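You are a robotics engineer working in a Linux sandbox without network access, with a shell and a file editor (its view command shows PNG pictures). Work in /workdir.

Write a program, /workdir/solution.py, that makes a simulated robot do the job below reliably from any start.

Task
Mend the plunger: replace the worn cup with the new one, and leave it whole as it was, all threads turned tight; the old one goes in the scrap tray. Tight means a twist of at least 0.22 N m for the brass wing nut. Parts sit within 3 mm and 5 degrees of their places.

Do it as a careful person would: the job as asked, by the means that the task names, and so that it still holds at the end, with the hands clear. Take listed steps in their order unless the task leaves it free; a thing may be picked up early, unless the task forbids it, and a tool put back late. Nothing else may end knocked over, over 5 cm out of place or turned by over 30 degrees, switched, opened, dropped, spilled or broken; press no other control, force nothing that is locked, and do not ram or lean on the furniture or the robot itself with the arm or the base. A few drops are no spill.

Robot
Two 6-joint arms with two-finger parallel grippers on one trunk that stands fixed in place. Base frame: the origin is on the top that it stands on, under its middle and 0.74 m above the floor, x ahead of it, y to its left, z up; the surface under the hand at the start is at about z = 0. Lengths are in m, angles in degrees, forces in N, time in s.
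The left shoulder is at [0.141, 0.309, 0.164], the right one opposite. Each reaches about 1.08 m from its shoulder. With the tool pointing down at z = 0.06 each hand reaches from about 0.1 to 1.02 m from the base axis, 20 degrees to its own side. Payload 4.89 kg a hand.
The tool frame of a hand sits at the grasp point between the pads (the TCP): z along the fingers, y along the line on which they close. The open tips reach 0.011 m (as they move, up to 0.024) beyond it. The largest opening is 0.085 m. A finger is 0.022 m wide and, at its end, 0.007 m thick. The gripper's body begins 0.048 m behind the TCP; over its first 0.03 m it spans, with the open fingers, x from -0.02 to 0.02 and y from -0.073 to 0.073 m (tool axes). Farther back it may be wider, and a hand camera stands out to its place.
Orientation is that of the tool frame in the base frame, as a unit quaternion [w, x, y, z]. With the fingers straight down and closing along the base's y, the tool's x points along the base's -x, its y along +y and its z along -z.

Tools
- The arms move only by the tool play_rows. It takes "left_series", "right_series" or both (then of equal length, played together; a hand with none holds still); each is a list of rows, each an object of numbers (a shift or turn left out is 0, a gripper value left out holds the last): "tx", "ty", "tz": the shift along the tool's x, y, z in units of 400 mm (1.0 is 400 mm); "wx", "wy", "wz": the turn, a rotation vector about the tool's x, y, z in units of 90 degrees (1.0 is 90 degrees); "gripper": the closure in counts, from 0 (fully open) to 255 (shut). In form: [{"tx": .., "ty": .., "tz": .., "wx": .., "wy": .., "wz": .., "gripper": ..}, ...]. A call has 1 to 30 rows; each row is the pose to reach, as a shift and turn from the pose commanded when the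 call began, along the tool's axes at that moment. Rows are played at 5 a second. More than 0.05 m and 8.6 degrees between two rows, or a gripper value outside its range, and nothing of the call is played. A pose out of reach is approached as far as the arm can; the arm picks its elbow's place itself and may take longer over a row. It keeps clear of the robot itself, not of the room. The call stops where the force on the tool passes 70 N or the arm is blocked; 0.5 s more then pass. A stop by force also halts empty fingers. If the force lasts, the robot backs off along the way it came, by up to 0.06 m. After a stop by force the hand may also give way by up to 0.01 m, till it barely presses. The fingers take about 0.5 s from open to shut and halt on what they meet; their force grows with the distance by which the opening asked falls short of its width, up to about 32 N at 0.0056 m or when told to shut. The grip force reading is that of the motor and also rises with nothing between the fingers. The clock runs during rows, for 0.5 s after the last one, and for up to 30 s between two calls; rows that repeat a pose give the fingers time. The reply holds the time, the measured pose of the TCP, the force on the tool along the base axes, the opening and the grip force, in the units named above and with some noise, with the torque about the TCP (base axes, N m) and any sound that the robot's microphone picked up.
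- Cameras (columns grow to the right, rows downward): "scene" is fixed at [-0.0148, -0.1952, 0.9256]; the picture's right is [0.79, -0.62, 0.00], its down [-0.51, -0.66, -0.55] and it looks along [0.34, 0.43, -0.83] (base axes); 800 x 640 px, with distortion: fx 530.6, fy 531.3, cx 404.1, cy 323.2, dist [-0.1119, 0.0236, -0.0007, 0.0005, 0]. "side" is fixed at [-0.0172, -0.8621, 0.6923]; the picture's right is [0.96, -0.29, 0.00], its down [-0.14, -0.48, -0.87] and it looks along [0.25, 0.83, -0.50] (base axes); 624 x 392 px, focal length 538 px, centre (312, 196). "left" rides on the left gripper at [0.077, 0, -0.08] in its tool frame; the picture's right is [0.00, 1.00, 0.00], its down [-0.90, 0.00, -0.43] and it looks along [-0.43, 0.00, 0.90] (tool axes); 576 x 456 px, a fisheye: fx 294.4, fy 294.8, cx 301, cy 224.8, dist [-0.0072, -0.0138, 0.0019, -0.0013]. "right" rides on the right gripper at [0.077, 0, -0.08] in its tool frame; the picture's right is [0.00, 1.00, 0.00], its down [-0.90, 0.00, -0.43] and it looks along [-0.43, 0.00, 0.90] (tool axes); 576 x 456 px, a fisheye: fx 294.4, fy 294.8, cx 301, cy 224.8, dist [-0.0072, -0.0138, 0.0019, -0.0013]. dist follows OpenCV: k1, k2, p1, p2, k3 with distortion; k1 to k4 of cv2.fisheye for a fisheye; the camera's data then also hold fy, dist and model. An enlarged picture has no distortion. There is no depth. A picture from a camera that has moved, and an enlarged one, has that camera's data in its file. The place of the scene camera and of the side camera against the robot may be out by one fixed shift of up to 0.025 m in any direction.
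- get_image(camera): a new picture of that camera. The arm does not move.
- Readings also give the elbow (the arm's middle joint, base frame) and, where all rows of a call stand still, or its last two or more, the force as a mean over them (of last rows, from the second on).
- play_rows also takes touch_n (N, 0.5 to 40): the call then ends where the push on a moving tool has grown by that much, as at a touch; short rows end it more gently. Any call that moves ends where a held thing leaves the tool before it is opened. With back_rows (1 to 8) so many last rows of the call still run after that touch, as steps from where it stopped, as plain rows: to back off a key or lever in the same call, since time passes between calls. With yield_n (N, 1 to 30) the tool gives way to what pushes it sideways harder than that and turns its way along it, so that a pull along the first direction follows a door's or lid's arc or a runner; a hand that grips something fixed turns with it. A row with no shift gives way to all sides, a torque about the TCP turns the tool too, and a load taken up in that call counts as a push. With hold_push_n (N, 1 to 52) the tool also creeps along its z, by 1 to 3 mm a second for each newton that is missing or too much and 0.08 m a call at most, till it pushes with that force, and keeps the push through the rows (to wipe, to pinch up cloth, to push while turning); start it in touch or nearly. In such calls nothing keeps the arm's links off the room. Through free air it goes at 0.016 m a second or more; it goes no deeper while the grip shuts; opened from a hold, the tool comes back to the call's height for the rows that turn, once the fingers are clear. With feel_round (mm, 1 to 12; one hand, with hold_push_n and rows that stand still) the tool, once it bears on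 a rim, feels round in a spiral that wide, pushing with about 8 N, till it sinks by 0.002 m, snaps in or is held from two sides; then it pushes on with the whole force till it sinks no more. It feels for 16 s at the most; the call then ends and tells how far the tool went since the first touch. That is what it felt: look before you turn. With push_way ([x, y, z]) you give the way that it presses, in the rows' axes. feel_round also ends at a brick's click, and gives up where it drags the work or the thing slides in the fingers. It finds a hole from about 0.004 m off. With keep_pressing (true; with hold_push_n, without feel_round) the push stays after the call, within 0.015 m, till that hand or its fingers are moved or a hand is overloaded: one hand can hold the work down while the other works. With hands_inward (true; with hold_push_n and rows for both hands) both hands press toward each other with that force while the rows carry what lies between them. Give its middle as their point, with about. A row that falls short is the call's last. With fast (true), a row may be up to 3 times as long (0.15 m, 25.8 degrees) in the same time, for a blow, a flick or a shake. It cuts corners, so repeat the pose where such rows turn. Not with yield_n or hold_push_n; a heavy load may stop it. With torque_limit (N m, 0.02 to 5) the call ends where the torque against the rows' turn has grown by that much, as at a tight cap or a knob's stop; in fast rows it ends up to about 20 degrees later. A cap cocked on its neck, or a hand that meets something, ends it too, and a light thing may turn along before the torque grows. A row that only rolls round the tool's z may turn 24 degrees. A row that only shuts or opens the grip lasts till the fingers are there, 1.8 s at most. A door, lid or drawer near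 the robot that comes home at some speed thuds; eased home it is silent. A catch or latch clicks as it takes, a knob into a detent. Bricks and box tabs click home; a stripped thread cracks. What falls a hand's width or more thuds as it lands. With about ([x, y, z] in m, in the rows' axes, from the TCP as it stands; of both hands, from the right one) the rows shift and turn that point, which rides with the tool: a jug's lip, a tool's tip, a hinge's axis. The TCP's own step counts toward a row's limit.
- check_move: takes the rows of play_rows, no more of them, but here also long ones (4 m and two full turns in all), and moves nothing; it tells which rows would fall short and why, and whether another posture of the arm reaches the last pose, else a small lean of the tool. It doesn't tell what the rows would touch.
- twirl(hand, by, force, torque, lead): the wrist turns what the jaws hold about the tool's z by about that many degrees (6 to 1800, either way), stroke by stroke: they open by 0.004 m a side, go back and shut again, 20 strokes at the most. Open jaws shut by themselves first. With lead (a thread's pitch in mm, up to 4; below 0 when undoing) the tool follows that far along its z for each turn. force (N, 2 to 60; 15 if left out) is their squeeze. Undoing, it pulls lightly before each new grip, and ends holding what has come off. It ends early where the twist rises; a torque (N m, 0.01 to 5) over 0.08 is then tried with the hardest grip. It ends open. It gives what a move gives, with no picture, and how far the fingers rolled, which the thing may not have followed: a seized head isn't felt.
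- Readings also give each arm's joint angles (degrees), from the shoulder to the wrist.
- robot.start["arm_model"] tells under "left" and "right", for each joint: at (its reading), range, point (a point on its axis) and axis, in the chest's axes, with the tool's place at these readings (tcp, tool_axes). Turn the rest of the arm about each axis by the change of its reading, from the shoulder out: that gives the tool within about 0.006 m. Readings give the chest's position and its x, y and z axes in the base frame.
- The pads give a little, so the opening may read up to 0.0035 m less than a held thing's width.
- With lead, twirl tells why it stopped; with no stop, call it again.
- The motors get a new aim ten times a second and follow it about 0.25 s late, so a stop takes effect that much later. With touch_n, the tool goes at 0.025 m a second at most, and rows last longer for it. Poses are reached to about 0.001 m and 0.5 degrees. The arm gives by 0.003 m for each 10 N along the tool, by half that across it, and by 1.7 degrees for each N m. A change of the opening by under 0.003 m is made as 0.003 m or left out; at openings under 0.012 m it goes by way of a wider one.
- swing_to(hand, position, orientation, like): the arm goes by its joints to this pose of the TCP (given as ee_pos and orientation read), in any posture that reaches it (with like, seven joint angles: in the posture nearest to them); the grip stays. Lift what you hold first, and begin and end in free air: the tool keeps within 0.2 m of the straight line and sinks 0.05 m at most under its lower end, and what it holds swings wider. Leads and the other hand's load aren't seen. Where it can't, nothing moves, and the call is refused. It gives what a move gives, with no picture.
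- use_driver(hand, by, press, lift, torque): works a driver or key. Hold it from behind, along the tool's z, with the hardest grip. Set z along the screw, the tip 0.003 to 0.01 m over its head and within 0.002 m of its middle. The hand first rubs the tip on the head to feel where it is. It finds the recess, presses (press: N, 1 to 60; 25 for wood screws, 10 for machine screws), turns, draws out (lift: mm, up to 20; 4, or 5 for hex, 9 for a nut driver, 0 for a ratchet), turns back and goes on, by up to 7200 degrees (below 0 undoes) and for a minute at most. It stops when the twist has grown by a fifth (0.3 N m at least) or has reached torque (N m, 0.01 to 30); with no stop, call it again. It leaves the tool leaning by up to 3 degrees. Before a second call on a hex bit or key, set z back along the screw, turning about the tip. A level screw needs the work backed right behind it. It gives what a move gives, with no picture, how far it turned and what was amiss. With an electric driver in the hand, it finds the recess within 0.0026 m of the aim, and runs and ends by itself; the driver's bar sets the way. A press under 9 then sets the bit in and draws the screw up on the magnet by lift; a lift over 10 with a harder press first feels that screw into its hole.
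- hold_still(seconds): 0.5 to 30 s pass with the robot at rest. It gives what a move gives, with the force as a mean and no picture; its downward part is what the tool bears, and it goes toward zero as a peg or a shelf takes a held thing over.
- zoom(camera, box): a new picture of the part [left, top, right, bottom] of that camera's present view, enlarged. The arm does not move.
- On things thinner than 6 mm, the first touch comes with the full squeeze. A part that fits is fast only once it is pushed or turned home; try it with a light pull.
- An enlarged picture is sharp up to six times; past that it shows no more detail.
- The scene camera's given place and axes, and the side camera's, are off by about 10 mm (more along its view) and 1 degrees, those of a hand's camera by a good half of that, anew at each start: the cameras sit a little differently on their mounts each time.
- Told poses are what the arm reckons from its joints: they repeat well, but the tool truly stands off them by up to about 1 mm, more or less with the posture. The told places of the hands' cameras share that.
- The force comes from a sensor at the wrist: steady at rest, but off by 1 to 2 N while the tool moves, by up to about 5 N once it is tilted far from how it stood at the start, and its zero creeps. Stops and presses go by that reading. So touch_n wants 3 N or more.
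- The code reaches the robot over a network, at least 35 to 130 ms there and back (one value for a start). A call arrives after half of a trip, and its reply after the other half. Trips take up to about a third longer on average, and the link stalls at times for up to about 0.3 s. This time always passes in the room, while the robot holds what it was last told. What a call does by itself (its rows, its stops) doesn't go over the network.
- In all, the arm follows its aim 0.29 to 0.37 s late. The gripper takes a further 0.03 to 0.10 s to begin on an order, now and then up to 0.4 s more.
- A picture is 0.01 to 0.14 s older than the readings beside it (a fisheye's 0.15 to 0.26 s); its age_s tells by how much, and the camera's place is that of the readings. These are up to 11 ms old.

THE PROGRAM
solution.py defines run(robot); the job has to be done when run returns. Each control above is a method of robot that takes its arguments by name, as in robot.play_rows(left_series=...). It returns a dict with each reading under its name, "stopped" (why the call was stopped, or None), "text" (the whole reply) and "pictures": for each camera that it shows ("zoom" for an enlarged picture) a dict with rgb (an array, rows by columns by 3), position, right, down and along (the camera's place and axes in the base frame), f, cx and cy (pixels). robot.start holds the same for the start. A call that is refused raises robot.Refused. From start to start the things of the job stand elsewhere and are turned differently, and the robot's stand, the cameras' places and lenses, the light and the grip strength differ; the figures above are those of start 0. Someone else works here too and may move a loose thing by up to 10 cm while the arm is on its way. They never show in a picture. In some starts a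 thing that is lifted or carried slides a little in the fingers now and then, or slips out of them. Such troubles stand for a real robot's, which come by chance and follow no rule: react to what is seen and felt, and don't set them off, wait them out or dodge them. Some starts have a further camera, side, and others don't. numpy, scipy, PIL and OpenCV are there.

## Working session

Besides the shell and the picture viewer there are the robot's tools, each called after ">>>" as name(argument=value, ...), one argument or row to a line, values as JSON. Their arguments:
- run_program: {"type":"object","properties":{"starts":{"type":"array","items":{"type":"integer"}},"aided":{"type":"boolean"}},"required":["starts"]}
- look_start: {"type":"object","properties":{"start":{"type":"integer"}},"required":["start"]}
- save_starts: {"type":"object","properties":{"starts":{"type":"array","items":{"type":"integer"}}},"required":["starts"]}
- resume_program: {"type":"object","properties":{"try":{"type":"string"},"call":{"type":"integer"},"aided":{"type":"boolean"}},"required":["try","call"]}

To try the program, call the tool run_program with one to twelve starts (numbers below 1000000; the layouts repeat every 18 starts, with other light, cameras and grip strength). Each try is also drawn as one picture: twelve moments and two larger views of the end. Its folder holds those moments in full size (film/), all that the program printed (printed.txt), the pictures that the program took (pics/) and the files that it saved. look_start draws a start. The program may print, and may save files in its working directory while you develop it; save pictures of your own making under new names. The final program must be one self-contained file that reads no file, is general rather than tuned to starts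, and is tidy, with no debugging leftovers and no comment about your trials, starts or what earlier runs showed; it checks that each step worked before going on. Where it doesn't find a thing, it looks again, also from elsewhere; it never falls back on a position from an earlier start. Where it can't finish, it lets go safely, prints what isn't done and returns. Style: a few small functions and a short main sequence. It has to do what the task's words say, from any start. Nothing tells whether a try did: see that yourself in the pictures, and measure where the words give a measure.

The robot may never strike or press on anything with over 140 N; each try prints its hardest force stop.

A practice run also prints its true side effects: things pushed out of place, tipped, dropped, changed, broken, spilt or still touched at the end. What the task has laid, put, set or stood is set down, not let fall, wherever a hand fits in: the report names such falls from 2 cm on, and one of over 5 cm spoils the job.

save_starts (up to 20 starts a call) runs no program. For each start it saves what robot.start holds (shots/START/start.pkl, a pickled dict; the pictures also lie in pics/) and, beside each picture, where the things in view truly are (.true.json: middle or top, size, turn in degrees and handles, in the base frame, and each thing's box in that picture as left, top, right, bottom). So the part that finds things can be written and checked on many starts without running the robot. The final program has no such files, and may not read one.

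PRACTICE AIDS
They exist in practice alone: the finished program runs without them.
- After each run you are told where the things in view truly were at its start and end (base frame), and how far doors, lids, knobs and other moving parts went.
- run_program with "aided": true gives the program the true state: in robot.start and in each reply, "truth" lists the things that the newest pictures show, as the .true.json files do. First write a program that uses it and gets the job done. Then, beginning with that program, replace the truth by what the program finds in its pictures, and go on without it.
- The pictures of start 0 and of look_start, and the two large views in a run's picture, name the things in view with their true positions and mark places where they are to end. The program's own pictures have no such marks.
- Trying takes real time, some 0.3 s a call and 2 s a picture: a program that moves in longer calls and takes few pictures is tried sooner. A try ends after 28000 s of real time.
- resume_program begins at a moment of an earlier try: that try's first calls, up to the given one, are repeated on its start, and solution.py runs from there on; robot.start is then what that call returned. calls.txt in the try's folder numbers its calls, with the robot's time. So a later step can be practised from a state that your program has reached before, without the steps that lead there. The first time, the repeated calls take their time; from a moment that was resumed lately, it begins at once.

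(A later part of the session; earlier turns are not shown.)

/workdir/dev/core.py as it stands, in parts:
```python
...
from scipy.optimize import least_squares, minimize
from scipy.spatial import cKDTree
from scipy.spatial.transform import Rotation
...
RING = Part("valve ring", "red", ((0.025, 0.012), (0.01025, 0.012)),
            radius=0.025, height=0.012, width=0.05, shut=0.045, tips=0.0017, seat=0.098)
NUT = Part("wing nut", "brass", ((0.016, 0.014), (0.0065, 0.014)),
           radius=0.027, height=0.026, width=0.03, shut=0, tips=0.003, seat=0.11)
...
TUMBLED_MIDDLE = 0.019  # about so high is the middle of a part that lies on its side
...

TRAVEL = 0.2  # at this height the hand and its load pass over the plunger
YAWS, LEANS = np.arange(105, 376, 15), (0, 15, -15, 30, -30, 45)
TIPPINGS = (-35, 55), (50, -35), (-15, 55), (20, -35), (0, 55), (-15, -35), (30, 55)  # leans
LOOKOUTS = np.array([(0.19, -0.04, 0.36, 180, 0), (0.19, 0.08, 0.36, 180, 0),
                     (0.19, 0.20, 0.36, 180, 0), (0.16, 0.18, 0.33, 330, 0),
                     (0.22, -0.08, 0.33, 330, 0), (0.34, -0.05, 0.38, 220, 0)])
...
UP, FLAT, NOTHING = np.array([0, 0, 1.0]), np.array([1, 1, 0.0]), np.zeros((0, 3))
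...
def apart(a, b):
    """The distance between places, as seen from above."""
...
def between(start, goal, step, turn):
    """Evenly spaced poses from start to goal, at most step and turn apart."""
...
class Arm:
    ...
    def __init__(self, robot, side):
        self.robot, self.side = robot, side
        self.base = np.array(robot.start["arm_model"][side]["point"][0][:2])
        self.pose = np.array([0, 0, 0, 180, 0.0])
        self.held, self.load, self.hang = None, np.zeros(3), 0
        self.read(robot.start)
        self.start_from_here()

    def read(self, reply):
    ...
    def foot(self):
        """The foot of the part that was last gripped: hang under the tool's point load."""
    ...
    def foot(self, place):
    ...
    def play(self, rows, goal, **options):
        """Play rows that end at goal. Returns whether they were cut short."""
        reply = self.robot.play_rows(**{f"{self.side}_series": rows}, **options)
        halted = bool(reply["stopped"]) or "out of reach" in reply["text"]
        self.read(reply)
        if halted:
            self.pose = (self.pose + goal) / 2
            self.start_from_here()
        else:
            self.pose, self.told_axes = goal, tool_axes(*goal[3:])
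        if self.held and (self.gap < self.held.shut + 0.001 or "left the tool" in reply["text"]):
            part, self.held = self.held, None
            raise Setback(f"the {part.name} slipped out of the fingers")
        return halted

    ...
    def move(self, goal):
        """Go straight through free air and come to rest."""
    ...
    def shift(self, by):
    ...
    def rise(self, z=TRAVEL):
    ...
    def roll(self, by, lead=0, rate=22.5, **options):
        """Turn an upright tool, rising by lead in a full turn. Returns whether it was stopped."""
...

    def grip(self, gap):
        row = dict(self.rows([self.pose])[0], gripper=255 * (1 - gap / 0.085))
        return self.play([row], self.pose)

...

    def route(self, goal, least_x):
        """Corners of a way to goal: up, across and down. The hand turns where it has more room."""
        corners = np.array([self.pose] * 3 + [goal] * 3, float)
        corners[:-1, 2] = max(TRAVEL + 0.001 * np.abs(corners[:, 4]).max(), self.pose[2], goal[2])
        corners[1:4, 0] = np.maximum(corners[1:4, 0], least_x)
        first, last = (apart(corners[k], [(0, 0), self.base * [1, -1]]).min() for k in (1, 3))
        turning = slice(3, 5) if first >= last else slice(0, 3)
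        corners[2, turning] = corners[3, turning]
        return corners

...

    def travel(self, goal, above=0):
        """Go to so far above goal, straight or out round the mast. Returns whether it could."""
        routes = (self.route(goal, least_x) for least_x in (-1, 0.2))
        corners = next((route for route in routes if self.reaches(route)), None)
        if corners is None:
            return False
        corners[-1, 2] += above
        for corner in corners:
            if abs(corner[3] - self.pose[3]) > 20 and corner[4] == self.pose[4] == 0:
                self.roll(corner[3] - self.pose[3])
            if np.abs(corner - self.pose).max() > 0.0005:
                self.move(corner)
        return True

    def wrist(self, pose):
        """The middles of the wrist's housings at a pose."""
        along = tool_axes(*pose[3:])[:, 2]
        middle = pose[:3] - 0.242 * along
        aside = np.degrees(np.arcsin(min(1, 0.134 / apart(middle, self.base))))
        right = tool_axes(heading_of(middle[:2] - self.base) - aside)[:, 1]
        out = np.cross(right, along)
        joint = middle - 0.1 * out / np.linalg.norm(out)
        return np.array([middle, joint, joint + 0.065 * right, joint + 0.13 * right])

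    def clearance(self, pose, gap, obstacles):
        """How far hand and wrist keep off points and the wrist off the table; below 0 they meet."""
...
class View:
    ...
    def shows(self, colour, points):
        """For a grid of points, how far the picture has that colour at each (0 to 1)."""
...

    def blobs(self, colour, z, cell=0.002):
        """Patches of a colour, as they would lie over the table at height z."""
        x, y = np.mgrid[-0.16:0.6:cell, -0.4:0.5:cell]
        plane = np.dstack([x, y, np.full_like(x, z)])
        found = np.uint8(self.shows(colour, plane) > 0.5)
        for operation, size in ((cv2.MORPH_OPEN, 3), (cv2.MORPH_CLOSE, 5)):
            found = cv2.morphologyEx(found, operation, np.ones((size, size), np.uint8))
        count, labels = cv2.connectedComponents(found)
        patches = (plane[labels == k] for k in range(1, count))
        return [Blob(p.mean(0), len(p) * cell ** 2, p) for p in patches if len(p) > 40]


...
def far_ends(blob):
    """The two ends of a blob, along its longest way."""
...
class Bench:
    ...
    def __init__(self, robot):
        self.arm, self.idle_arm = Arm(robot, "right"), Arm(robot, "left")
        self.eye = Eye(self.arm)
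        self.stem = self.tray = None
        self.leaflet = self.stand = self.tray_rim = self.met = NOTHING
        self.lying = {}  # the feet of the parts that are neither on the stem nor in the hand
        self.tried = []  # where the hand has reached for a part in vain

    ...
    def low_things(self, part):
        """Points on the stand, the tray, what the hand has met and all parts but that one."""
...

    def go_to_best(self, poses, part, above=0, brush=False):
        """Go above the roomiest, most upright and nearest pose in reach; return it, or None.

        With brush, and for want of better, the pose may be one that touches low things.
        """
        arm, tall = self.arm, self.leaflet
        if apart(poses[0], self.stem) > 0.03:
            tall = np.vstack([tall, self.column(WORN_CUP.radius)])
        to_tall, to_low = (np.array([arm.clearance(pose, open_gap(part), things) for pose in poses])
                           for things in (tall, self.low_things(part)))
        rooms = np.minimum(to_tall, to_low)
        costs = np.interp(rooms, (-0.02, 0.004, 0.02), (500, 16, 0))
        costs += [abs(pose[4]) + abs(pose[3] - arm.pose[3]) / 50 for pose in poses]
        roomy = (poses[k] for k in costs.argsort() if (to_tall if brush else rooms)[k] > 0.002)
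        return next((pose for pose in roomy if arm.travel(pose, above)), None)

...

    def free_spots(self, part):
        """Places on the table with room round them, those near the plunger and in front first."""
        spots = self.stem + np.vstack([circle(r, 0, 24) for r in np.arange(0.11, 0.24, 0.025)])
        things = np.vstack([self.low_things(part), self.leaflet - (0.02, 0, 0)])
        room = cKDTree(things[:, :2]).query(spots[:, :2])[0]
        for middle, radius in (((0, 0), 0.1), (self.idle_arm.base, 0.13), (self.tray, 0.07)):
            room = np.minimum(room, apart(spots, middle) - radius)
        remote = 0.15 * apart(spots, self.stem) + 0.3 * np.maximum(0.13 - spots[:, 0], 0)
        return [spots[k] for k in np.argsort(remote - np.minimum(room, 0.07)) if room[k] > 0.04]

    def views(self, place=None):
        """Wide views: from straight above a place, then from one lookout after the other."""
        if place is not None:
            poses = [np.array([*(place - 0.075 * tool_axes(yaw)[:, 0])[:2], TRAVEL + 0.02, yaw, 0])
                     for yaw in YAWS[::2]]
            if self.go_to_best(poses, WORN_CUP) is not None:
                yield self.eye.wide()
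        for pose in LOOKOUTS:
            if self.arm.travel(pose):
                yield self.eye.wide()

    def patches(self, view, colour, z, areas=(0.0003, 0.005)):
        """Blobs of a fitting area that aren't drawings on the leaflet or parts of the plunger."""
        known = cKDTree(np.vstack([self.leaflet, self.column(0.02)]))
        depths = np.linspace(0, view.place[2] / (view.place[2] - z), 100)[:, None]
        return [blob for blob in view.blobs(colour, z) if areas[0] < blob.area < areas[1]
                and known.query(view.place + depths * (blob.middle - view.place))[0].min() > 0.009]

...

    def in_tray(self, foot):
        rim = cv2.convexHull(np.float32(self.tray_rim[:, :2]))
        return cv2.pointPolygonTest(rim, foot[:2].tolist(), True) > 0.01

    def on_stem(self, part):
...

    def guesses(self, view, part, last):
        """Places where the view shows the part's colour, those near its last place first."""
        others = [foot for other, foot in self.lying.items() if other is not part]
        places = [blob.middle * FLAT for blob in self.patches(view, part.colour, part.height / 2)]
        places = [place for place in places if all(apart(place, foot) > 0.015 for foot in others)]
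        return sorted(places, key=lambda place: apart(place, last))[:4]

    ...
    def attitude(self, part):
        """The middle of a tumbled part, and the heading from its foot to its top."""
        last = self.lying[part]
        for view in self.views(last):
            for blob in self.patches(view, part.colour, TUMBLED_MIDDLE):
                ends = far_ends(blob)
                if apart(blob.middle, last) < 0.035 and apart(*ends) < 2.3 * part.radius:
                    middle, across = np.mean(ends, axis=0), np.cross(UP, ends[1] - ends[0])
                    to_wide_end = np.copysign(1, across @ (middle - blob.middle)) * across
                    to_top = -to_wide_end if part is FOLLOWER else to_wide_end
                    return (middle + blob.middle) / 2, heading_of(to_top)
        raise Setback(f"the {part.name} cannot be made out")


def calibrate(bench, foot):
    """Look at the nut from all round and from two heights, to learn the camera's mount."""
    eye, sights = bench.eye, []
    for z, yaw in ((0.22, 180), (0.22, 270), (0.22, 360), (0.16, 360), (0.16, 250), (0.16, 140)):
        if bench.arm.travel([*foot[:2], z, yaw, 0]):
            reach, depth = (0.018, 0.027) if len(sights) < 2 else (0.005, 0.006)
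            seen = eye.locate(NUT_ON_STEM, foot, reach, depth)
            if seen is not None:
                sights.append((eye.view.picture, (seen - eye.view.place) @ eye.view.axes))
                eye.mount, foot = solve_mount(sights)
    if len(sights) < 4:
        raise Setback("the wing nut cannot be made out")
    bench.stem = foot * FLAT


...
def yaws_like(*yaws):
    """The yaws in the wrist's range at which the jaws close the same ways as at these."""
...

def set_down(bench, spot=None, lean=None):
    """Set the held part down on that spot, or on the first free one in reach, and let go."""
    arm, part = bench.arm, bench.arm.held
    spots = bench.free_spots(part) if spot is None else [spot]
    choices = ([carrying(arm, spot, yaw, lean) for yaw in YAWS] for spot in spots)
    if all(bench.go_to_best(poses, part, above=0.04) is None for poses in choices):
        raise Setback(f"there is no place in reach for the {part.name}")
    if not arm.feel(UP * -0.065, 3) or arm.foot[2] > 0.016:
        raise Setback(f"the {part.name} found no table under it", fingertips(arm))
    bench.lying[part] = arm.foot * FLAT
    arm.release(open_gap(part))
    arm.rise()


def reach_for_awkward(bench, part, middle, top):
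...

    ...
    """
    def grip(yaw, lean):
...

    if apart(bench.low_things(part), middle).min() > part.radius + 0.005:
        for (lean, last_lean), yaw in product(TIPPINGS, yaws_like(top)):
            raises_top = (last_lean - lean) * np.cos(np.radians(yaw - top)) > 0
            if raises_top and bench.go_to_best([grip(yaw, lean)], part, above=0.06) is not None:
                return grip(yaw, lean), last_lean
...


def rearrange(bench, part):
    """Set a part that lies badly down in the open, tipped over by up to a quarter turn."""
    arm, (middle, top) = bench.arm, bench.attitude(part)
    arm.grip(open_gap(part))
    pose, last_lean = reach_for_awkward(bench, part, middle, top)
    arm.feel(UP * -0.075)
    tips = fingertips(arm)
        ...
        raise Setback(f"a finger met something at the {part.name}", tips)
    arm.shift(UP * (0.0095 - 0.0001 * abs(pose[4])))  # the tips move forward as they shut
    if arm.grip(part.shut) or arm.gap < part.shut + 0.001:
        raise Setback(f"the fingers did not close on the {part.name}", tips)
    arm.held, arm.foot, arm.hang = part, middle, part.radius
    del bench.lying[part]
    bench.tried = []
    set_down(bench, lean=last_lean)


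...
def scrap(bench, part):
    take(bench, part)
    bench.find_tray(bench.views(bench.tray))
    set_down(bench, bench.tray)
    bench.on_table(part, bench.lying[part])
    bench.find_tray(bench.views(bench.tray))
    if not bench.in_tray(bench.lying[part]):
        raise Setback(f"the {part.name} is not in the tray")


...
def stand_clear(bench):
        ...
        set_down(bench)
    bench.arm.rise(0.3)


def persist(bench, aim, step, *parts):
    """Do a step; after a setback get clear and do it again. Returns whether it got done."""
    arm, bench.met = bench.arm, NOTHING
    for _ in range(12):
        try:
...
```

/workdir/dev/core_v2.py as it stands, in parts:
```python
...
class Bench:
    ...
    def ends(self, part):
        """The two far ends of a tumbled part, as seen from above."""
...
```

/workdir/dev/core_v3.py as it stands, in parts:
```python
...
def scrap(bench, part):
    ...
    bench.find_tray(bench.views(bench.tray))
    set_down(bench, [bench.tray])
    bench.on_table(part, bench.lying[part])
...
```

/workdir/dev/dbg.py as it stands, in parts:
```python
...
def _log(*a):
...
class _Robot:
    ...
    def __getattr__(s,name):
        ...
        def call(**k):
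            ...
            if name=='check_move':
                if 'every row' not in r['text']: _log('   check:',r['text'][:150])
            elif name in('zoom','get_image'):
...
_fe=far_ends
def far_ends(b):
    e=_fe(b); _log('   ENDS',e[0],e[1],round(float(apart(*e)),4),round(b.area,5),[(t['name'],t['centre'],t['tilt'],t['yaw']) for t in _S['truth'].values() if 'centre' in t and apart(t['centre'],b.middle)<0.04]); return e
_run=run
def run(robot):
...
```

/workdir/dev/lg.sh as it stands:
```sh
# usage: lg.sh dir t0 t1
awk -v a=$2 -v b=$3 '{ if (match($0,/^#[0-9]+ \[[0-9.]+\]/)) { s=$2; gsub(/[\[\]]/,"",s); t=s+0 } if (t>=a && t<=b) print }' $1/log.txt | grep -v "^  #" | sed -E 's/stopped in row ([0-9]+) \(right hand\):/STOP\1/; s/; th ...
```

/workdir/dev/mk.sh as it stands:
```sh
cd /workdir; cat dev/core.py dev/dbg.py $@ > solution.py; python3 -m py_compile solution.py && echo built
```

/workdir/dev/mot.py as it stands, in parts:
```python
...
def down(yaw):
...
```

```bash
cd /workdir; bash dev/lg.sh runs/018_start145 560 1040 200 | grep -E "ENDS|## |rearrange/(grip|feel)|set_down/feel" | cut -c1-200 | head -50; echo; bash dev/lg.sh runs/018_start132 740 1060 200 | grep -E "ENDS|## |rearrange/(grip|feel)|set_down/feel|left the tool" | cut -c1-200 | head -50
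```

```text
## DROPPED valve ring (0,[0.251,-0.04,0.006])
## DROPPED wing nut (137,[0.213,0.106,0.012])
   ENDS [0.2005 0.0847 0.019 ] [0.2254 0.1246 0.019 ] 0.047 0.00106 [('brass wing nut',[0.213,0.106,0.012],137,62.0)]
#572 [675.0] rearrange/grip p=[0.2706,0.1577,0.2198] yaw=225.0 F=[0.4,-0.3,0.6] Tz=-0.01 w=0.0724 g=0.1 
#578 [688.3] rearrange/feel p=[0.2187,0.1018,0.0193] yaw=345.0 lean=-30.2 F=[0.9,1.0,-0.7] Tz=0.08 w=0.0736 g=2.3 STOP15 the force on the tool changed by as much as was asked
#580 [691.5] rearrange/grip p=[0.2185,0.1021,0.0252] yaw=345.0 lean=-29.9 F=[0.8,0.9,-0.4] Tz=0.06 w=0.0552 g=23.6 
#586 [701.9] set_down/feel p=[0.2795,0.1196,0.0252] yaw=330.3 lean=-29.9 F=[0.5,0.9,0.5] Tz=0.08 w=0.0552 g=24.1 STOP12 the force on the tool changed by as much as was asked
   ENDS [0.2603 0.102  0.019 ] [0.2904 0.1409 0.019 ] 0.0492 0.00114 [('brass wing nut',[0.274,0.122,0.012],137,48.0)]
#634 [744.4] rearrange/grip p=[0.2565,0.1923,0.2201] yaw=284.8 F=[0.5,0.3,0.4] Tz=0.0 w=0.072 g=0.2 
#639 [754.0] rearrange/feel p=[0.2786,0.1195,0.0179] yaw=322.1 lean=-15.1 F=[1.0,0.9,1.6] Tz=0.03 w=0.0724 g=0.0 STOP15 the force on the tool changed by as much as was asked
#641 [757.2] rearrange/grip p=[0.278,0.1194,0.0259] yaw=322.1 lean=-15.1 F=[0.6,0.9,0.0] Tz=0.02 w=0.0544 g=23.8 
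#647 [767.6] set_down/feel p=[0.2788,0.1187,0.0256] yaw=330.1 lean=-34.9 F=[0.8,0.7,-1.5] Tz=0.06 w=0.0544 g=23.7 STOP12 the force on the tool changed by as much as was asked
   ENDS [0.256  0.1037 0.019 ] [0.2809 0.146  0.019 ] 0.049 0.00112 [('brass wing nut',[0.267,0.125,0.012],137,59.0)]
#695 [811.2] rearrange/grip p=[0.2526,0.1955,0.221] yaw=284.9 F=[0.4,0.0,0.5] Tz=0.0 w=0.0724 g=0.1 
#700 [820.9] rearrange/feel p=[0.2725,0.1227,0.0178] yaw=329.5 lean=-14.9 F=[0.5,-0.1,2.2] Tz=0.0 w=0.0728 g=1.2 STOP15 the force on the tool changed by as much as was asked
#702 [824.1] rearrange/grip p=[0.2722,0.1226,0.0257] yaw=329.6 lean=-15.0 F=[0.2,0.1,-0.3] Tz=-0.01 w=0.054 g=23.8 
#708 [834.5] set_down/feel p=[0.2799,0.1189,0.0251] yaw=329.9 lean=-35.3 F=[0.5,0.8,-1.2] Tz=0.06 w=0.054 g=23.8 STOP12 the force on the tool changed by as much as was asked
   ENDS [0.2545 0.1064 0.019 ] [0.28   0.1471 0.019 ] 0.048 0.00115 [('brass wing nut',[0.266,0.127,0.012],137,61.0)]
#756 [877.5] rearrange/grip p=[0.2507,0.1981,0.2208] yaw=285.1 F=[0.4,-0.5,0.5] Tz=-0.02 w=0.0724 g=0.1 
#761 [887.1] rearrange/feel p=[0.2712,0.1251,0.0178] yaw=328.0 lean=-14.8 F=[0.6,0.4,2.1] Tz=0.01 w=0.0724 g=0.5 STOP15 the force on the tool changed by as much as was asked
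#763 [890.4] rearrange/grip p=[0.2709,0.125,0.0259] yaw=328.0 lean=-14.8 F=[0.6,0.2,-0.2] Tz=-0.02 w=0.0544 g=23.6 
#769 [900.7] set_down/feel p=[0.2794,0.119,0.0253] yaw=330.3 lean=-35.1 F=[0.4,0.6,-1.4] Tz=0.03 w=0.054 g=23.9 STOP12 the force on the tool changed by as much as was asked
   ENDS [0.2565 0.1047 0.019 ] [0.282  0.1453 0.019 ] 0.0479 0.00116 [('brass wing nut',[0.269,0.125,0.012],137,60.0)]
#817 [943.0] rearrange/grip p=[0.255,0.197,0.2203] yaw=284.7 F=[0.3,0.1,0.4] Tz=-0.01 w=0.0724 g=0.1 
#822 [952.7] rearrange/feel p=[0.2739,0.1228,0.0179] yaw=327.6 lean=-15.1 F=[0.1,0.1,1.5] Tz=0.01 w=0.0724 g=0.4 STOP15 the force on the tool changed by as much as was asked
#824 [956.0] rearrange/grip p=[0.2737,0.1226,0.0262] yaw=327.7 lean=-15.1 F=[0.9,0.1,-0.3] Tz=0.01 w=0.0544 g=24.0 
#830 [966.3] set_down/feel p=[0.2801,0.1179,0.0255] yaw=330.4 lean=-34.9 F=[0.6,0.6,-1.1] Tz=0.04 w=0.054 g=23.9 STOP12 the force on the tool changed by as much as was asked
   ENDS [0.2572 0.1042 0.019 ] [0.2788 0.1458 0.019 ] 0.047 0.00114 [('brass wing nut',[0.268,0.125,0.012],137,62.0)]
#878 [1009.6] rearrange/grip p=[0.2537,0.1972,0.2209] yaw=284.8 F=[0.4,-0.3,0.7] Tz=-0.02 w=0.0724 g=0.2 
#883 [1019.5] rearrange/feel p=[0.2723,0.1238,0.0179] yaw=332.2 lean=-15.1 F=[0.0,-0.7,2.4] Tz=0.0 w=0.0724 g=0.3 STOP15 the force on the tool changed by as much as was asked
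#885 [1022.9] rearrange/grip p=[0.272,0.1238,0.0257] yaw=332.2 lean=-14.8 F=[0.4,0.3,0.2] Tz=-0.01 w=0.054 g=24.1 
#891 [1033.2] set_down/feel p=[0.2797,0.1195,0.0261] yaw=329.9 lean=-35.0 F=[1.1,0.9,-0.3] Tz=0.06 w=0.054 g=23.9 STOP12 the force on the tool changed by as much as was asked
## starting the nut: the wing nut will not stand upright

   ENDS [0.1368 0.2004 0.019 ] [0.1615 0.2406 0.019 ] 0.0472 0.00085 [('brass wing nut',[0.154,0.218,0.015],90,60.0)]
#977 [775.9] rearrange/grip p=[0.2109,0.2724,0.2204] yaw=224.7 F=[-0.5,0.6,1.4] Tz=0.01 w=0.0721 g=0.0 
#983 [787.8] rearrange/feel p=[0.1483,0.2228,0.0193] yaw=148.4 lean=-35.0 F=[-1.5,-0.6,1.9] Tz=0.11 w=0.0721 g=0.1 STOP15 the force on the tool changed by as much as was asked
#985 [790.8] rearrange/grip p=[0.1476,0.2221,0.0258] yaw=148.5 lean=-35.0 F=[-1.5,-1.0,3.0] Tz=0.03 w=0.0517 g=24.8 
#1001 [793.4] travel/move p=[0.1476,0.2216,0.1013] yaw=148.5 lean=-34.9 F=[-1.8,-1.2,0.7] Tz=0.11 w=0.0 g=17.7 STOP3 the held thing left the tool
## starting the nut: the wing nut slipped out of the fingers
   ENDS [0.1392 0.2032 0.019 ] [0.1656 0.241  0.019 ] 0.0462 0.00082 [('brass wing nut',[0.156,0.221,0.015],90,58.0)]
#1054 [839.9] rearrange/grip p=[0.2096,0.2729,0.2199] yaw=225.0 F=[-0.2,0.3,0.8] Tz=0.0 w=0.0724 g=0.1 
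#1060 [851.8] rearrange/feel p=[0.1505,0.224,0.0191] yaw=145.2 lean=-35.0 F=[-2.3,-1.2,2.3] Tz=0.16 w=0.0728 g=0.1 STOP15 the force on the tool changed by as much as was asked
#1062 [854.8] rearrange/grip p=[0.1505,0.2238,0.0258] yaw=145.2 lean=-35.0 F=[-1.8,-2.2,3.5] Tz=0.15 w=0.0513 g=24.6 
#1078 [857.4] travel/move p=[0.1499,0.2233,0.1015] yaw=145.4 lean=-34.8 F=[-1.8,-1.2,0.5] Tz=0.12 w=0.0 g=18.7 STOP3 the held thing left the tool
## starting the nut: the wing nut slipped out of the fingers
   ENDS [0.1415 0.2057 0.019 ] [0.1688 0.2425 0.019 ] 0.0458 0.00084 [('brass wing nut',[0.158,0.222,0.015],90,55.0)]
#1131 [904.5] rearrange/grip p=[0.2134,0.2756,0.2203] yaw=224.8 F=[-0.9,0.3,0.8] Tz=-0.01 w=0.0724 g=0.1 
#1137 [916.5] rearrange/feel p=[0.1535,0.2263,0.0207] yaw=143.6 lean=-35.2 F=[-1.3,-0.7,5.0] Tz=0.1 w=0.0663 g=0.0 STOP15 the force on the tool changed by as much as was asked
#1139 [919.5] rearrange/grip p=[0.1536,0.2251,0.0253] yaw=143.6 lean=-34.6 F=[-2.3,-0.5,1.0] Tz=0.07 w=0.0513 g=24.9 
#1158 [931.5] travel/move p=[0.2159,0.0098,0.1341] yaw=255.1 lean=55.5 F=[-0.6,1.3,-0.6] Tz=0.09 w=0.0 g=18.2 heard: thud | STOP4 the held thing left the tool
## starting the nut: the wing nut slipped out of the fingers
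   ENDS [0.2425 0.1089 0.019 ] [0.2725 0.072  0.019 ] 0.0475 0.00083 [('brass wing nut',[0.26,0.092,0.015],90,134.0)]
#1211 [977.3] rearrange/grip p=[0.315,0.1455,0.2199] yaw=224.7 F=[-0.3,-0.2,0.1] Tz=-0.01 w=0.0721 g=0.0 
#1216 [985.8] rearrange/feel p=[0.2597,0.0925,0.0155] yaw=180.1 F=[-0.9,0.8,2.4] Tz=-0.03 w=0.0721 g=0.7 STOP15 the force on the tool changed by as much as was asked
#1218 [988.8] rearrange/grip p=[0.2595,0.0918,0.0252] yaw=180.1 F=[-0.4,-0.1,0.7] Tz=-0.04 w=0.0459 g=24.8 
#1224 [999.0] set_down/feel p=[0.1556,0.231,0.0254] yaw=194.7 F=[-1.1,-0.2,1.9] Tz=-0.01 w=0.0459 g=24.2 STOP12 the force on the tool changed by as much as was asked
   ENDS [0.1325 0.2432 0.019 ] [0.1745 0.2202 0.019 ] 0.0479 0.00087 [('brass wing nut',[0.155,0.234,0.015],90,153.0)]
#1271 [1039.1] rearrange/grip p=[0.208,0.2903,0.2199] yaw=225.0 F=[-0.9,1.1,0.3] Tz=0.0 w=0.0721 g=0.0 
#1276 [1048.0] rearrange/feel p=[0.1547,0.234,0.0158] yaw=241.3 F=[-0.2,0.4,2.5] Tz=-0.01 w=0.0721 g=0.5 STOP15 the force on the tool changed by as much as was asked
#1278 [1051.1] rearrange/grip p=[0.1544,0.2339,0.0248] yaw=241.3 F=[-0.9,-0.2,-0.2] Tz=-0.02 w=0.052 g=24.7 
```

```bash
cd /workdir; python3 - <<'E'
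s=open('dev/core.py').read()
def rep(a,b,n=1):
    global s
    assert s.count(a)==n,(s.count(a),a)
    s=s.replace(a,b)
rep("from scipy.spatial import cKDTree","from scipy.spatial import ConvexHull, cKDTree")
rep("TRAVEL = 0.2  # at this height the hand and its load pass over the plunger",
    "TRAVEL, HIGH = 0.2, 0.32  # the hand and its load pass over the plunger, and over the leaflet")
rep("TIPPINGS = (-35, 55), (50, -35), (-15, 55), (20, -35), (0, 55), (-15, -35), (30, 55)  # leans",
    "TIPPINGS = (-35, 55), (50, -35), (-15, 55), (20, -35), (0, 55)  # leans to grip and to set down")
rep("self.held, self.load, self.hang = None, np.zeros(3), 0","self.held, self.load, self.hang, self.asked_gap = None, np.zeros(3), 0, 0")
rep("self.gap < self.held.shut + 0.001 or","self.gap < self.asked_gap + 0.001 or")
rep('''    def grip(self, gap):
        row =''','''    def grip(self, gap):
        self.asked_gap = gap
        row =''')
i=s.index("    def route(self, goal, least_x):"); j=s.index("    def wrist(self, pose):")
s=s[:i]+'''    def route(self, goal, least_x, height):
        """Corners of a way to goal: up, across and down. The hand turns where it has more room."""
        corners = np.array([self.pose] * 3 + [goal] * 3, float)
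        corners[:-1, 2] = max(height, self.pose[2], goal[2])
        corners[1:4, 0] = np.maximum(corners[1:4, 0], least_x)
        first, last = (apart(corners[k], [(0, 0), self.base * [1, -1]]).min() for k in (1, 3))
        turning = slice(3, 5) if first >= last else slice(0, 3)
        corners[2, turning] = corners[3, turning]
        return corners

    def poses_along(self, corners, step, turn):
        legs = zip([self.pose, *corners], corners)
        return [pose for start, end in legs for pose in between(start, end, step, turn)]

    def reaches(self, corners):
        rows = self.rows(self.poses_along(corners, 0.5, 45))
        reply = self.robot.check_move(**{f"{self.side}_series": rows})
        return "every row is in reach" in reply["text"]

    def keeps_off(self, corners, obstacles):
        """Whether a route passes the points by 0.01, or at least as widely as at its ends."""
        poses = self.poses_along(corners, 0.03, 15)
        rooms = [self.clearance(pose, self.gap, obstacles) for pose in poses]
        return min(rooms) > min(0.01, rooms[0] - 0.001, rooms[-1] - 0.001)

    def follow(self, corners):
        for corner in corners:
            if abs(corner[3] - self.pose[3]) > 20 and corner[4] == self.pose[4] == 0:
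                self.roll(corner[3] - self.pose[3])
            if np.abs(corner - self.pose).max() > 0.0005:
                self.move(corner)

'''+s[j:]
rep('''    def blobs(self, colour, z, cell=0.002):
        """Patches of a colour, as they would lie over the table at height z."""
''','''    def blobs(self, colour, z, where=lambda places: True, cell=0.002):
        """Patches of a colour, as they would lie over the table at height z."""
''')
rep("found = np.uint8(self.shows(colour, plane) > 0.5)","found = np.uint8((self.shows(colour, plane) > 0.5) & where(plane))")
rep("self.tried = []  # where the hand has reached for a part in vain","self.tried = []  # places where the part that is wanted could not be taken")
rep('''    def go_to_best(self''','''    def travel(self, goal, above=0):
        """Go to so far above goal, straight or out round the mast. Returns whether it could."""
        for least_x in (-1, 0.2):
            routes = (self.arm.route(goal, least_x, height) for height in (TRAVEL, HIGH))
            corners = next((way for way in routes if self.arm.keeps_off(way, self.leaflet)), None)
            if corners is not None and self.arm.reaches(corners):
                corners[-1, 2] += above
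                self.arm.follow(corners)
                return True
        return False

    def go_to_best(self''')
rep("if arm.travel(pose, above)), None)","if self.travel(pose, above)), None)")
rep("if self.arm.travel(pose):","if self.travel(pose):")
rep("if bench.arm.travel([*foot","if bench.travel([*foot")
rep("    def free_spots(self, part):","    def free_spots(self, part, wanted=0.07):")
rep("things = np.vstack([self.low_things(part), self.leaflet - (0.02, 0, 0)])","things = np.vstack([self.low_things(part), self.leaflet - (0.02, 0, 0), *self.tried])")
rep("np.minimum(room, 0.07)) if","np.minimum(room, wanted)) if")
rep('''    def patches(self, view, colour, z, areas=(0.0003, 0.005)):''','''    def patches(self, view, colour, z, areas, *where):''')
rep("for blob in view.blobs(colour, z) if areas[0]","for blob in view.blobs(colour, z, *where) if areas[0]")
rep('''    def in_tray(self, foot):
        rim = cv2.convexHull(np.float32(self.tray_rim[:, :2]))
        return cv2.pointPolygonTest(rim, foot[:2].tolist(), True) > 0.01
''','''    def beyond_rim(self, places):
        """How far places are outside the tray; below 0 they are in it."""
        walls = ConvexHull(self.tray_rim[:, :2]).equations
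        return (places[..., :2] @ walls[:, :2].T + walls[:, 2]).max(-1)
''')
rep("if not bench.in_tray(bench.lying[part]):","if bench.beyond_rim(bench.lying[part]) > -0.01:")
rep('''    def guesses(self, view, part, last):
        """Places where the view shows the part's colour, those near its last place first."""
        others = [foot for other, foot in self.lying.items() if other is not part]
        places = [blob.middle * FLAT for blob in self.patches(view, part.colour, part.height / 2)]
''','''    def sightings(self, view, part, z):
        """Blobs that could be the part. The red ring is looked for outside the red tray."""
        blobs = self.patches(view, part.colour, z, (0.0003, 0.005),
                             lambda places: part is not RING or self.beyond_rim(places) > 0.008)
        return [blob for blob in blobs if apart(*far_ends(blob)) < 0.09]

    def guesses(self, view, part, last):
        """Places where the view shows the part's colour, those near its last place first."""
        others = [foot for other, foot in self.lying.items() if other is not part]
        places = [blob.middle * FLAT for blob in self.sightings(view, part, part.height / 2)]
''')
rep("for blob in self.patches(view, part.colour, TUMBLED_MIDDLE):","for blob in self.sightings(view, part, TUMBLED_MIDDLE):")
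rep('''def set_down(bench, spot=None, lean=None):
    """Set the held part down on that spot, or on the first free one in reach, and let go."""
    arm, part = bench.arm, bench.arm.held
    spots = bench.free_spots(part) if spot is None else [spot]
''','''def set_down(bench, spots=None, lean=None):
    """Set the held part down on the first of these spots, or of the free ones, that is in reach."""
    arm, part = bench.arm, bench.arm.held
    spots = spots or bench.free_spots(part)
''')
rep("set_down(bench, bench.tray)","set_down(bench, [bench.tray])")
rep('''    if apart(bench.low_things(part), middle).min() > part.radius + 0.005:
        for (lean, last_lean), yaw in product(TIPPINGS, yaws_like(top)):
''','''    if apart(bench.low_things(part), middle).min() > part.radius + 0.005:
        tippings = TIPPINGS[::-1] if part is NUT else TIPPINGS  # leaning tips miss a low wing
        for (lean, last_lean), yaw in product(tippings, yaws_like(top)):
''')
rep('''    arm, (middle, top) = bench.arm, bench.attitude(part)
''','''    arm, (middle, top) = bench.arm, bench.attitude(part)
    bench.tried.append(middle)
''')
rep('''    arm.shift(UP * (0.0095 - 0.0001 * abs(pose[4])))  # the tips move forward as they shut
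    if arm.grip(part.shut) or arm.gap < part.shut + 0.001:
''','''    arm.shift(UP * 0.0055)  # the tips move forward as they shut
    if arm.grip(0) or arm.gap < 0.005:
''')
rep('''    bench.tried = []
    set_down(bench, lean=last_lean)
''','''    set_down(bench, bench.free_spots(part, 0.11), last_lean)
''')
rep('''            del bench.lying[part]
            bench.tried = []
''','''            del bench.lying[part], bench.tried[-1]
''')
rep("    bench.arm.rise(0.3)\n","    bench.travel(LOOKOUTS[1])\n")
rep("arm, bench.met = bench.arm, NOTHING","arm, bench.met, bench.tried = bench.arm, NOTHING, []")
open('dev/core.py','w').write(s)
d=open('dev/dbg.py').read()
d=d.replace('''    e=_fe(b); _log(''','''    e=_fe(b)
    if _sys._getframe(1).f_code.co_name=='attitude': _log(''').replace("<0.04]); return e","<0.04])\n    return e")
d=d.replace("if 'every row' not in r['text']: _log('   check:',r['text'][:150])","if 'every row' not in r['text']: _S['fails']=_S.get('fails',0)+1; _S['why']=r['text'][28:130]\n                elif _S.get('fails'): _log('   check:',_S['fails'],'refused, last:',_S['why']); _S['fails']=0")
open('dev/dbg.py','w').write(d)
E
awk 'length>100{print FILENAME": "FNR}' dev/core.py; wc -l dev/core.py; bash dev/mk.sh dev/x_drop.py; grep -n "arm.travel\|in_tray" dev/core.py
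```

```text
981 dev/core.py
built
```

>>> run_program(
  starts=[130,132,141,145,146,147,148,149,150,151],
  aided=true,
)

```text
start 130: the program ran to its end; ended at 1414 s after 1522 calls; force stops 1, the hardest at 70 N; side effects: none; picture: runs/019_start130/film.png
truly, at the start (base frame, m): new cup middle [-0.002, 0.111, 0.009], turned 153.0 degrees; brass follower middle [0.12, 0.05, 0.084], turned -90.0 degrees; red valve ring middle [0.12, 0.05, 0.104], turned -90.0 degrees; brass wing nut middle [0.12, 0.05, 0.123], turned -90.0 degrees; worn cup middle [0.12, 0.05, 0.075], turned -90.0 degrees; scrap top [0.11, -0.165, 0.004], turned -90.0 degrees; leaflet middle [0.39, 0.192, 0.133], turned -108.0 degrees
truly, at the end (base frame, m): new cup middle [0.12, 0.051, 0.075], turned -131.0 degrees; brass follower middle [0.121, 0.05, 0.084], turned -165.0 degrees; red valve ring middle [0.12, 0.05, 0.104], turned 0.0 degrees; brass wing nut middle [0.12, 0.05, 0.133], turned -82.0 degrees; worn cup middle [0.109, -0.166, 0.013], turned 0.0 degrees; scrap top [0.11, -0.165, 0.004], turned -90.0 degrees; leaflet middle [0.39, 0.192, 0.133], turned -108.0 degrees; scrap tray middle [0.11, -0.165, 0.015], turned -90.0 degrees
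[320] putting on the new cup: the new cup sat askew in the fingers
[759] putting on the follower: the follower will not stand upright
[1166] starting the nut: the wing nut is not where it was
[1408] The plunger is mended.

start 132: the program ran to its end; ended at 1191 s after 1113 calls; force stops 0; side effects: none; picture: runs/019_start132/film.png
truly, at the start (base frame, m): new cup middle [0.122, 0.29, 0.009], turned -164.0 degrees; brass follower middle [0.12, 0.1, 0.084], turned -90.0 degrees; red valve ring middle [0.12, 0.1, 0.104], turned -90.0 degrees; brass wing nut middle [0.12, 0.1, 0.123], turned -90.0 degrees; worn cup middle [0.12, 0.1, 0.075], turned -90.0 degrees; scrap top [0.11, -0.115, 0.004], turned -90.0 degrees
truly, at the end (base frame, m): new cup middle [0.12, 0.101, 0.075], turned 164.0 degrees; brass follower middle [0.12, 0.1, 0.084], turned -179.0 degrees; red valve ring middle [0.12, 0.1, 0.104], turned 59.0 degrees; brass wing nut middle [0.12, 0.1, 0.133], turned 142.0 degrees; worn cup middle [0.11, -0.114, 0.013], turned -168.0 degrees; scrap top [0.11, -0.115, 0.004], turned -90.0 degrees; leaflet middle [0.375, 0.175, 0.133], turned -81.0 degrees; scrap tray middle [0.11, -0.115, 0.015], turned -90.0 degrees
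[447] putting on the new cup: the new cup is not where it was
[458] putting on the new cup: the new cup is not where it was
[557] putting on the new cup: the new cup is not where it was
[591] putting on the new cup: the new cup is not where it was
[945] dropping: the wing nut slipped out of the fingers
[1184] The plunger is mended.

start 141: the program ran to its end; ended at 1146 s after 1224 calls; force stops 0; side effects: none; picture: runs/019_start141/film.png
truly, at the start (base frame, m): new cup middle [0.167, 0.272, 0.009], turned -75.0 degrees; brass follower middle [0.22, 0.15, 0.084], turned -90.0 degrees; red valve ring middle [0.22, 0.15, 0.104], turned -90.0 degrees; brass wing nut middle [0.22, 0.15, 0.123], turned -90.0 degrees; worn cup middle [0.22, 0.15, 0.075], turned -90.0 degrees; scrap top [0.21, -0.065, 0.004], turned -90.0 degrees; scrap tray middle [0.21, -0.065, 0.015], turned -90.0 degrees; leaflet middle [0.514, 0.328, 0.133], turned -84.0 degrees
truly, at the end (base frame, m): new cup middle [0.221, 0.15, 0.075], turned 113.0 degrees; brass follower middle [0.22, 0.15, 0.084], turned -19.0 degrees; red valve ring middle [0.22, 0.15, 0.104], turned -171.0 degrees; brass wing nut middle [0.22, 0.15, 0.133], turned 142.0 degrees; worn cup middle [0.209, -0.066, 0.013], turned -120.0 degrees; scrap top [0.21, -0.065, 0.004], turned -90.0 degrees; scrap tray middle [0.21, -0.065, 0.015], turned -90.0 degrees
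[438] putting on the new cup: the arm was held up on its way
[456] putting on the new cup: the new cup is not where it was
[579] putting on the new cup: the arm was held up on its way
[1105] starting the nut: the wing nut is not where it was
[1140] The plunger is mended.

start 145: the program ran to its end; ended at 334 s after 680 calls; force stops 0; side effects: none; picture: runs/019_start145/film.png
truly, at the start (base frame, m): new cup middle [0.134, 0.266, 0.009], turned -151.0 degrees; brass follower middle [0.17, 0.15, 0.084], turned -90.0 degrees; red valve ring middle [0.17, 0.15, 0.104], turned -90.0 degrees; brass wing nut middle [0.17, 0.15, 0.123], turned -90.0 degrees; worn cup middle [0.17, 0.15, 0.075], turned -90.0 degrees; scrap top [0.16, -0.065, 0.004], turned -90.0 degrees; leaflet middle [0.407, 0.396, 0.133], turned -109.0 degrees
truly, at the end (base frame, m): new cup middle [0.226, 0.251, 0.009], turned 123.0 degrees; brass follower middle [0.373, 0.096, 0.014], turned -90.0 degrees; red valve ring middle [0.301, 0.02, 0.006], turned -90.0 degrees; brass wing nut middle [0.276, 0.12, 0.013], turned 52.0 degrees; worn cup middle [0.163, -0.065, 0.013], turned -168.0 degrees; scrap top [0.16, -0.065, 0.004], turned -90.0 degrees; leaflet middle [0.407, 0.396, 0.133], turned -109.0 degrees; scrap tray middle [0.16, -0.065, 0.015], turned -90.0 degrees
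[291] putting on the new cup: the hand has no room or reach at the new cup
[291] putting on the new cup: the hand has no room or reach at the new cup
[291] putting on the new cup: the hand has no room or reach at the new cup
[291] putting on the new cup: the hand has no room or reach at the new cup
[291] putting on the new cup: the hand has no room or reach at the new cup
[291] putting on the new cup: the hand has no room or reach at the new cup
[291] putting on the new cup: the hand has no room or reach at the new cup
[291] putting on the new cup: the hand has no room or reach at the new cup
[291] putting on the new cup: the hand has no room or reach at the new cup
[291] putting on the new cup: the hand has no room or reach at the new cup
[291] putting on the new cup: the hand has no room or reach at the new cup
[291] putting on the new cup: the hand has no room or reach at the new cup
[291] Not done: putting on the new cup, and what comes after it.

start 146: the program ran to its end; ended at 322 s after 690 calls; force stops 0; side effects: none; picture: runs/019_start146/film.png
truly, at the start (base frame, m): new cup middle [0.196, 0.28, 0.009], turned -12.0 degrees; brass follower middle [0.22, 0.15, 0.084], turned -90.0 degrees; red valve ring middle [0.22, 0.15, 0.104], turned -90.0 degrees; brass wing nut middle [0.22, 0.15, 0.123], turned -90.0 degrees; worn cup middle [0.22, 0.15, 0.075], turned -90.0 degrees; scrap top [0.21, -0.065, 0.004], turned -90.0 degrees; leaflet middle [0.516, 0.178, 0.133], turned -103.0 degrees; scrap tray middle [0.21, -0.065, 0.015], turned -90.0 degrees
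truly, at the end (base frame, m): new cup middle [0.247, 0.294, 0.009], turned 27.0 degrees; brass follower middle [0.316, 0.094, 0.014], turned 0.0 degrees; red valve ring middle [0.111, 0.15, 0.006], turned -165.0 degrees; brass wing nut middle [0.318, 0.246, 0.013], turned 82.0 degrees; worn cup middle [0.212, -0.064, 0.013], turned -31.0 degrees; scrap top [0.21, -0.065, 0.004], turned -90.0 degrees; scrap tray middle [0.21, -0.065, 0.015], turned -90.0 degrees; leaflet middle [0.516, 0.178, 0.133], turned -103.0 degrees
[281] putting on the new cup: the hand has no room or reach at the new cup
[281] putting on the new cup: the hand has no room or reach at the new cup
[281] putting on the new cup: the hand has no room or reach at the new cup
[281] putting on the new cup: the hand has no room or reach at the new cup
[281] putting on the new cup: the hand has no room or reach at the new cup
[281] putting on the new cup: the hand has no room or reach at the new cup
[281] putting on the new cup: the hand has no room or reach at the new cup
[281] putting on the new cup: the hand has no room or reach at the new cup
[281] putting on the new cup: the hand has no room or reach at the new cup
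[281] putting on the new cup: the hand has no room or reach at the new cup
[281] putting on the new cup: the hand has no room or reach at the new cup
[281] putting on the new cup: the hand has no room or reach at the new cup
[281] Not done: putting on the new cup, and what comes after it.

start 147: the program ran to its end; ended at 702 s after 542 calls; force stops 0; side effects: none; picture: runs/019_start147/film.png
truly, at the start (base frame, m): new cup middle [0.198, 0.303, 0.009], turned 95.0 degrees; brass follower middle [0.27, 0.05, 0.084], turned -90.0 degrees; red valve ring middle [0.27, 0.05, 0.104], turned -90.0 degrees; brass wing nut middle [0.27, 0.05, 0.123], turned -90.0 degrees; worn cup middle [0.27, 0.05, 0.075], turned -90.0 degrees; scrap top [0.26, -0.165, 0.004], turned -90.0 degrees; leaflet middle [0.51, 0.286, 0.133], turned -84.0 degrees
truly, at the end (base frame, m): new cup middle [0.27, 0.05, 0.075], turned 19.0 degrees; brass follower middle [0.27, 0.05, 0.084], turned -29.0 degrees; red valve ring middle [0.27, 0.05, 0.104], turned -75.0 degrees; brass wing nut middle [0.27, 0.05, 0.133], turned -82.0 degrees; worn cup middle [0.261, -0.165, 0.013], turned -121.0 degrees; scrap top [0.26, -0.165, 0.004], turned -90.0 degrees; scrap tray middle [0.26, -0.165, 0.015], turned -90.0 degrees
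[245] taking off the follower: the follower slipped out of the fingers
[403] dropping: the follower slipped out of the fingers
[662] starting the nut: the wing nut has to be gripped anew, from straight above
[695] The plunger is mended.

start 148: the program ran to its end; ended at 599 s after 580 calls; force stops 0; side effects: none; picture: runs/019_start148/film.png
truly, at the start (base frame, m): new cup middle [-0.002, 0.111, 0.009], turned 153.0 degrees; brass follower middle [0.12, 0.05, 0.084], turned -90.0 degrees; red valve ring middle [0.12, 0.05, 0.104], turned -90.0 degrees; brass wing nut middle [0.12, 0.05, 0.123], turned -90.0 degrees; worn cup middle [0.12, 0.05, 0.075], turned -90.0 degrees; scrap top [0.11, -0.165, 0.004], turned -90.0 degrees; leaflet middle [0.39, 0.192, 0.133], turned -108.0 degrees
truly, at the end (base frame, m): new cup middle [0.12, 0.051, 0.075], turned 171.0 degrees; brass follower middle [0.121, 0.05, 0.084], turned -29.0 degrees; red valve ring middle [0.12, 0.05, 0.104], turned -15.0 degrees; brass wing nut middle [0.12, 0.05, 0.133], turned -82.0 degrees; worn cup middle [0.111, -0.166, 0.013], turned 0.0 degrees; scrap top [0.11, -0.165, 0.004], turned -90.0 degrees; leaflet middle [0.39, 0.192, 0.133], turned -108.0 degrees; scrap tray middle [0.11, -0.165, 0.015], turned -90.0 degrees
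[593] The plunger is mended.

start 149: the program ran to its end; ended at 678 s after 566 calls; force stops 0; side effects: none; picture: runs/019_start149/film.png
truly, at the start (base frame, m): new cup middle [0.232, 0.116, 0.009], turned -163.0 degrees; brass follower middle [0.12, 0.05, 0.084], turned -90.0 degrees; red valve ring middle [0.12, 0.05, 0.104], turned -90.0 degrees; brass wing nut middle [0.12, 0.05, 0.123], turned -90.0 degrees; worn cup middle [0.12, 0.05, 0.075], turned -90.0 degrees; scrap top [0.11, -0.165, 0.004], turned -90.0 degrees; leaflet middle [0.385, 0.15, 0.133], turned -88.0 degrees
truly, at the end (base frame, m): new cup middle [0.12, 0.051, 0.075], turned -13.0 degrees; brass follower middle [0.12, 0.05, 0.084], turned -61.0 degrees; red valve ring middle [0.12, 0.051, 0.104], turned -73.0 degrees; brass wing nut middle [0.12, 0.05, 0.133], turned 128.0 degrees; worn cup middle [0.111, -0.166, 0.013], turned -166.0 degrees; scrap top [0.11, -0.165, 0.004], turned -90.0 degrees; leaflet middle [0.385, 0.15, 0.133], turned -88.0 degrees; scrap tray middle [0.11, -0.165, 0.015], turned -90.0 degrees
[212] taking off the follower: the follower did not come off the stem
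[378] putting on the follower: the follower slipped out of the fingers
[509] starting the nut: the wing nut is not where it was
[672] The plunger is mended.

start 150: the program ran to its end; ended at 558 s after 518 calls; force stops 0; side effects: none; picture: runs/019_start150/film.png
truly, at the start (base frame, m): new cup middle [0.122, 0.29, 0.009], turned -164.0 degrees; brass follower middle [0.12, 0.1, 0.084], turned -90.0 degrees; red valve ring middle [0.12, 0.1, 0.104], turned -90.0 degrees; brass wing nut middle [0.12, 0.1, 0.123], turned -90.0 degrees; worn cup middle [0.12, 0.1, 0.075], turned -90.0 degrees; scrap top [0.11, -0.115, 0.004], turned -90.0 degrees
truly, at the end (base frame, m): new cup middle [0.12, 0.1, 0.075], turned 57.0 degrees; brass follower middle [0.12, 0.101, 0.084], turned 78.0 degrees; red valve ring middle [0.12, 0.1, 0.104], turned -170.0 degrees; brass wing nut middle [0.12, 0.1, 0.133], turned -37.0 degrees; worn cup middle [0.108, -0.117, 0.013], turned -167.0 degrees; scrap top [0.11, -0.115, 0.004], turned -90.0 degrees; leaflet middle [0.375, 0.175, 0.133], turned -81.0 degrees; scrap tray middle [0.11, -0.115, 0.015], turned -90.0 degrees
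[552] The plunger is mended.

start 151: the program ran to its end; ended at 527 s after 487 calls; force stops 0; side effects: none; picture: runs/019_start151/film.png
truly, at the start (base frame, m): new cup middle [0.258, 0.237, 0.009], turned -10.0 degrees; brass follower middle [0.17, 0.15, 0.084], turned -90.0 degrees; red valve ring middle [0.17, 0.15, 0.104], turned -90.0 degrees; brass wing nut middle [0.17, 0.15, 0.123], turned -90.0 degrees; worn cup middle [0.17, 0.15, 0.075], turned -90.0 degrees; scrap top [0.16, -0.065, 0.004], turned -90.0 degrees; leaflet middle [0.444, 0.357, 0.133], turned -79.0 degrees
truly, at the end (base frame, m): new cup middle [0.17, 0.15, 0.075], turned -72.0 degrees; brass follower middle [0.17, 0.151, 0.084], turned 105.0 degrees; red valve ring middle [0.171, 0.15, 0.104], turned -138.0 degrees; brass wing nut middle [0.17, 0.15, 0.133], turned -82.0 degrees; worn cup middle [0.161, -0.065, 0.013], turned -58.0 degrees; scrap top [0.16, -0.065, 0.004], turned -90.0 degrees; scrap tray middle [0.16, -0.065, 0.015], turned -90.0 degrees
[521] The plunger is mended.
```

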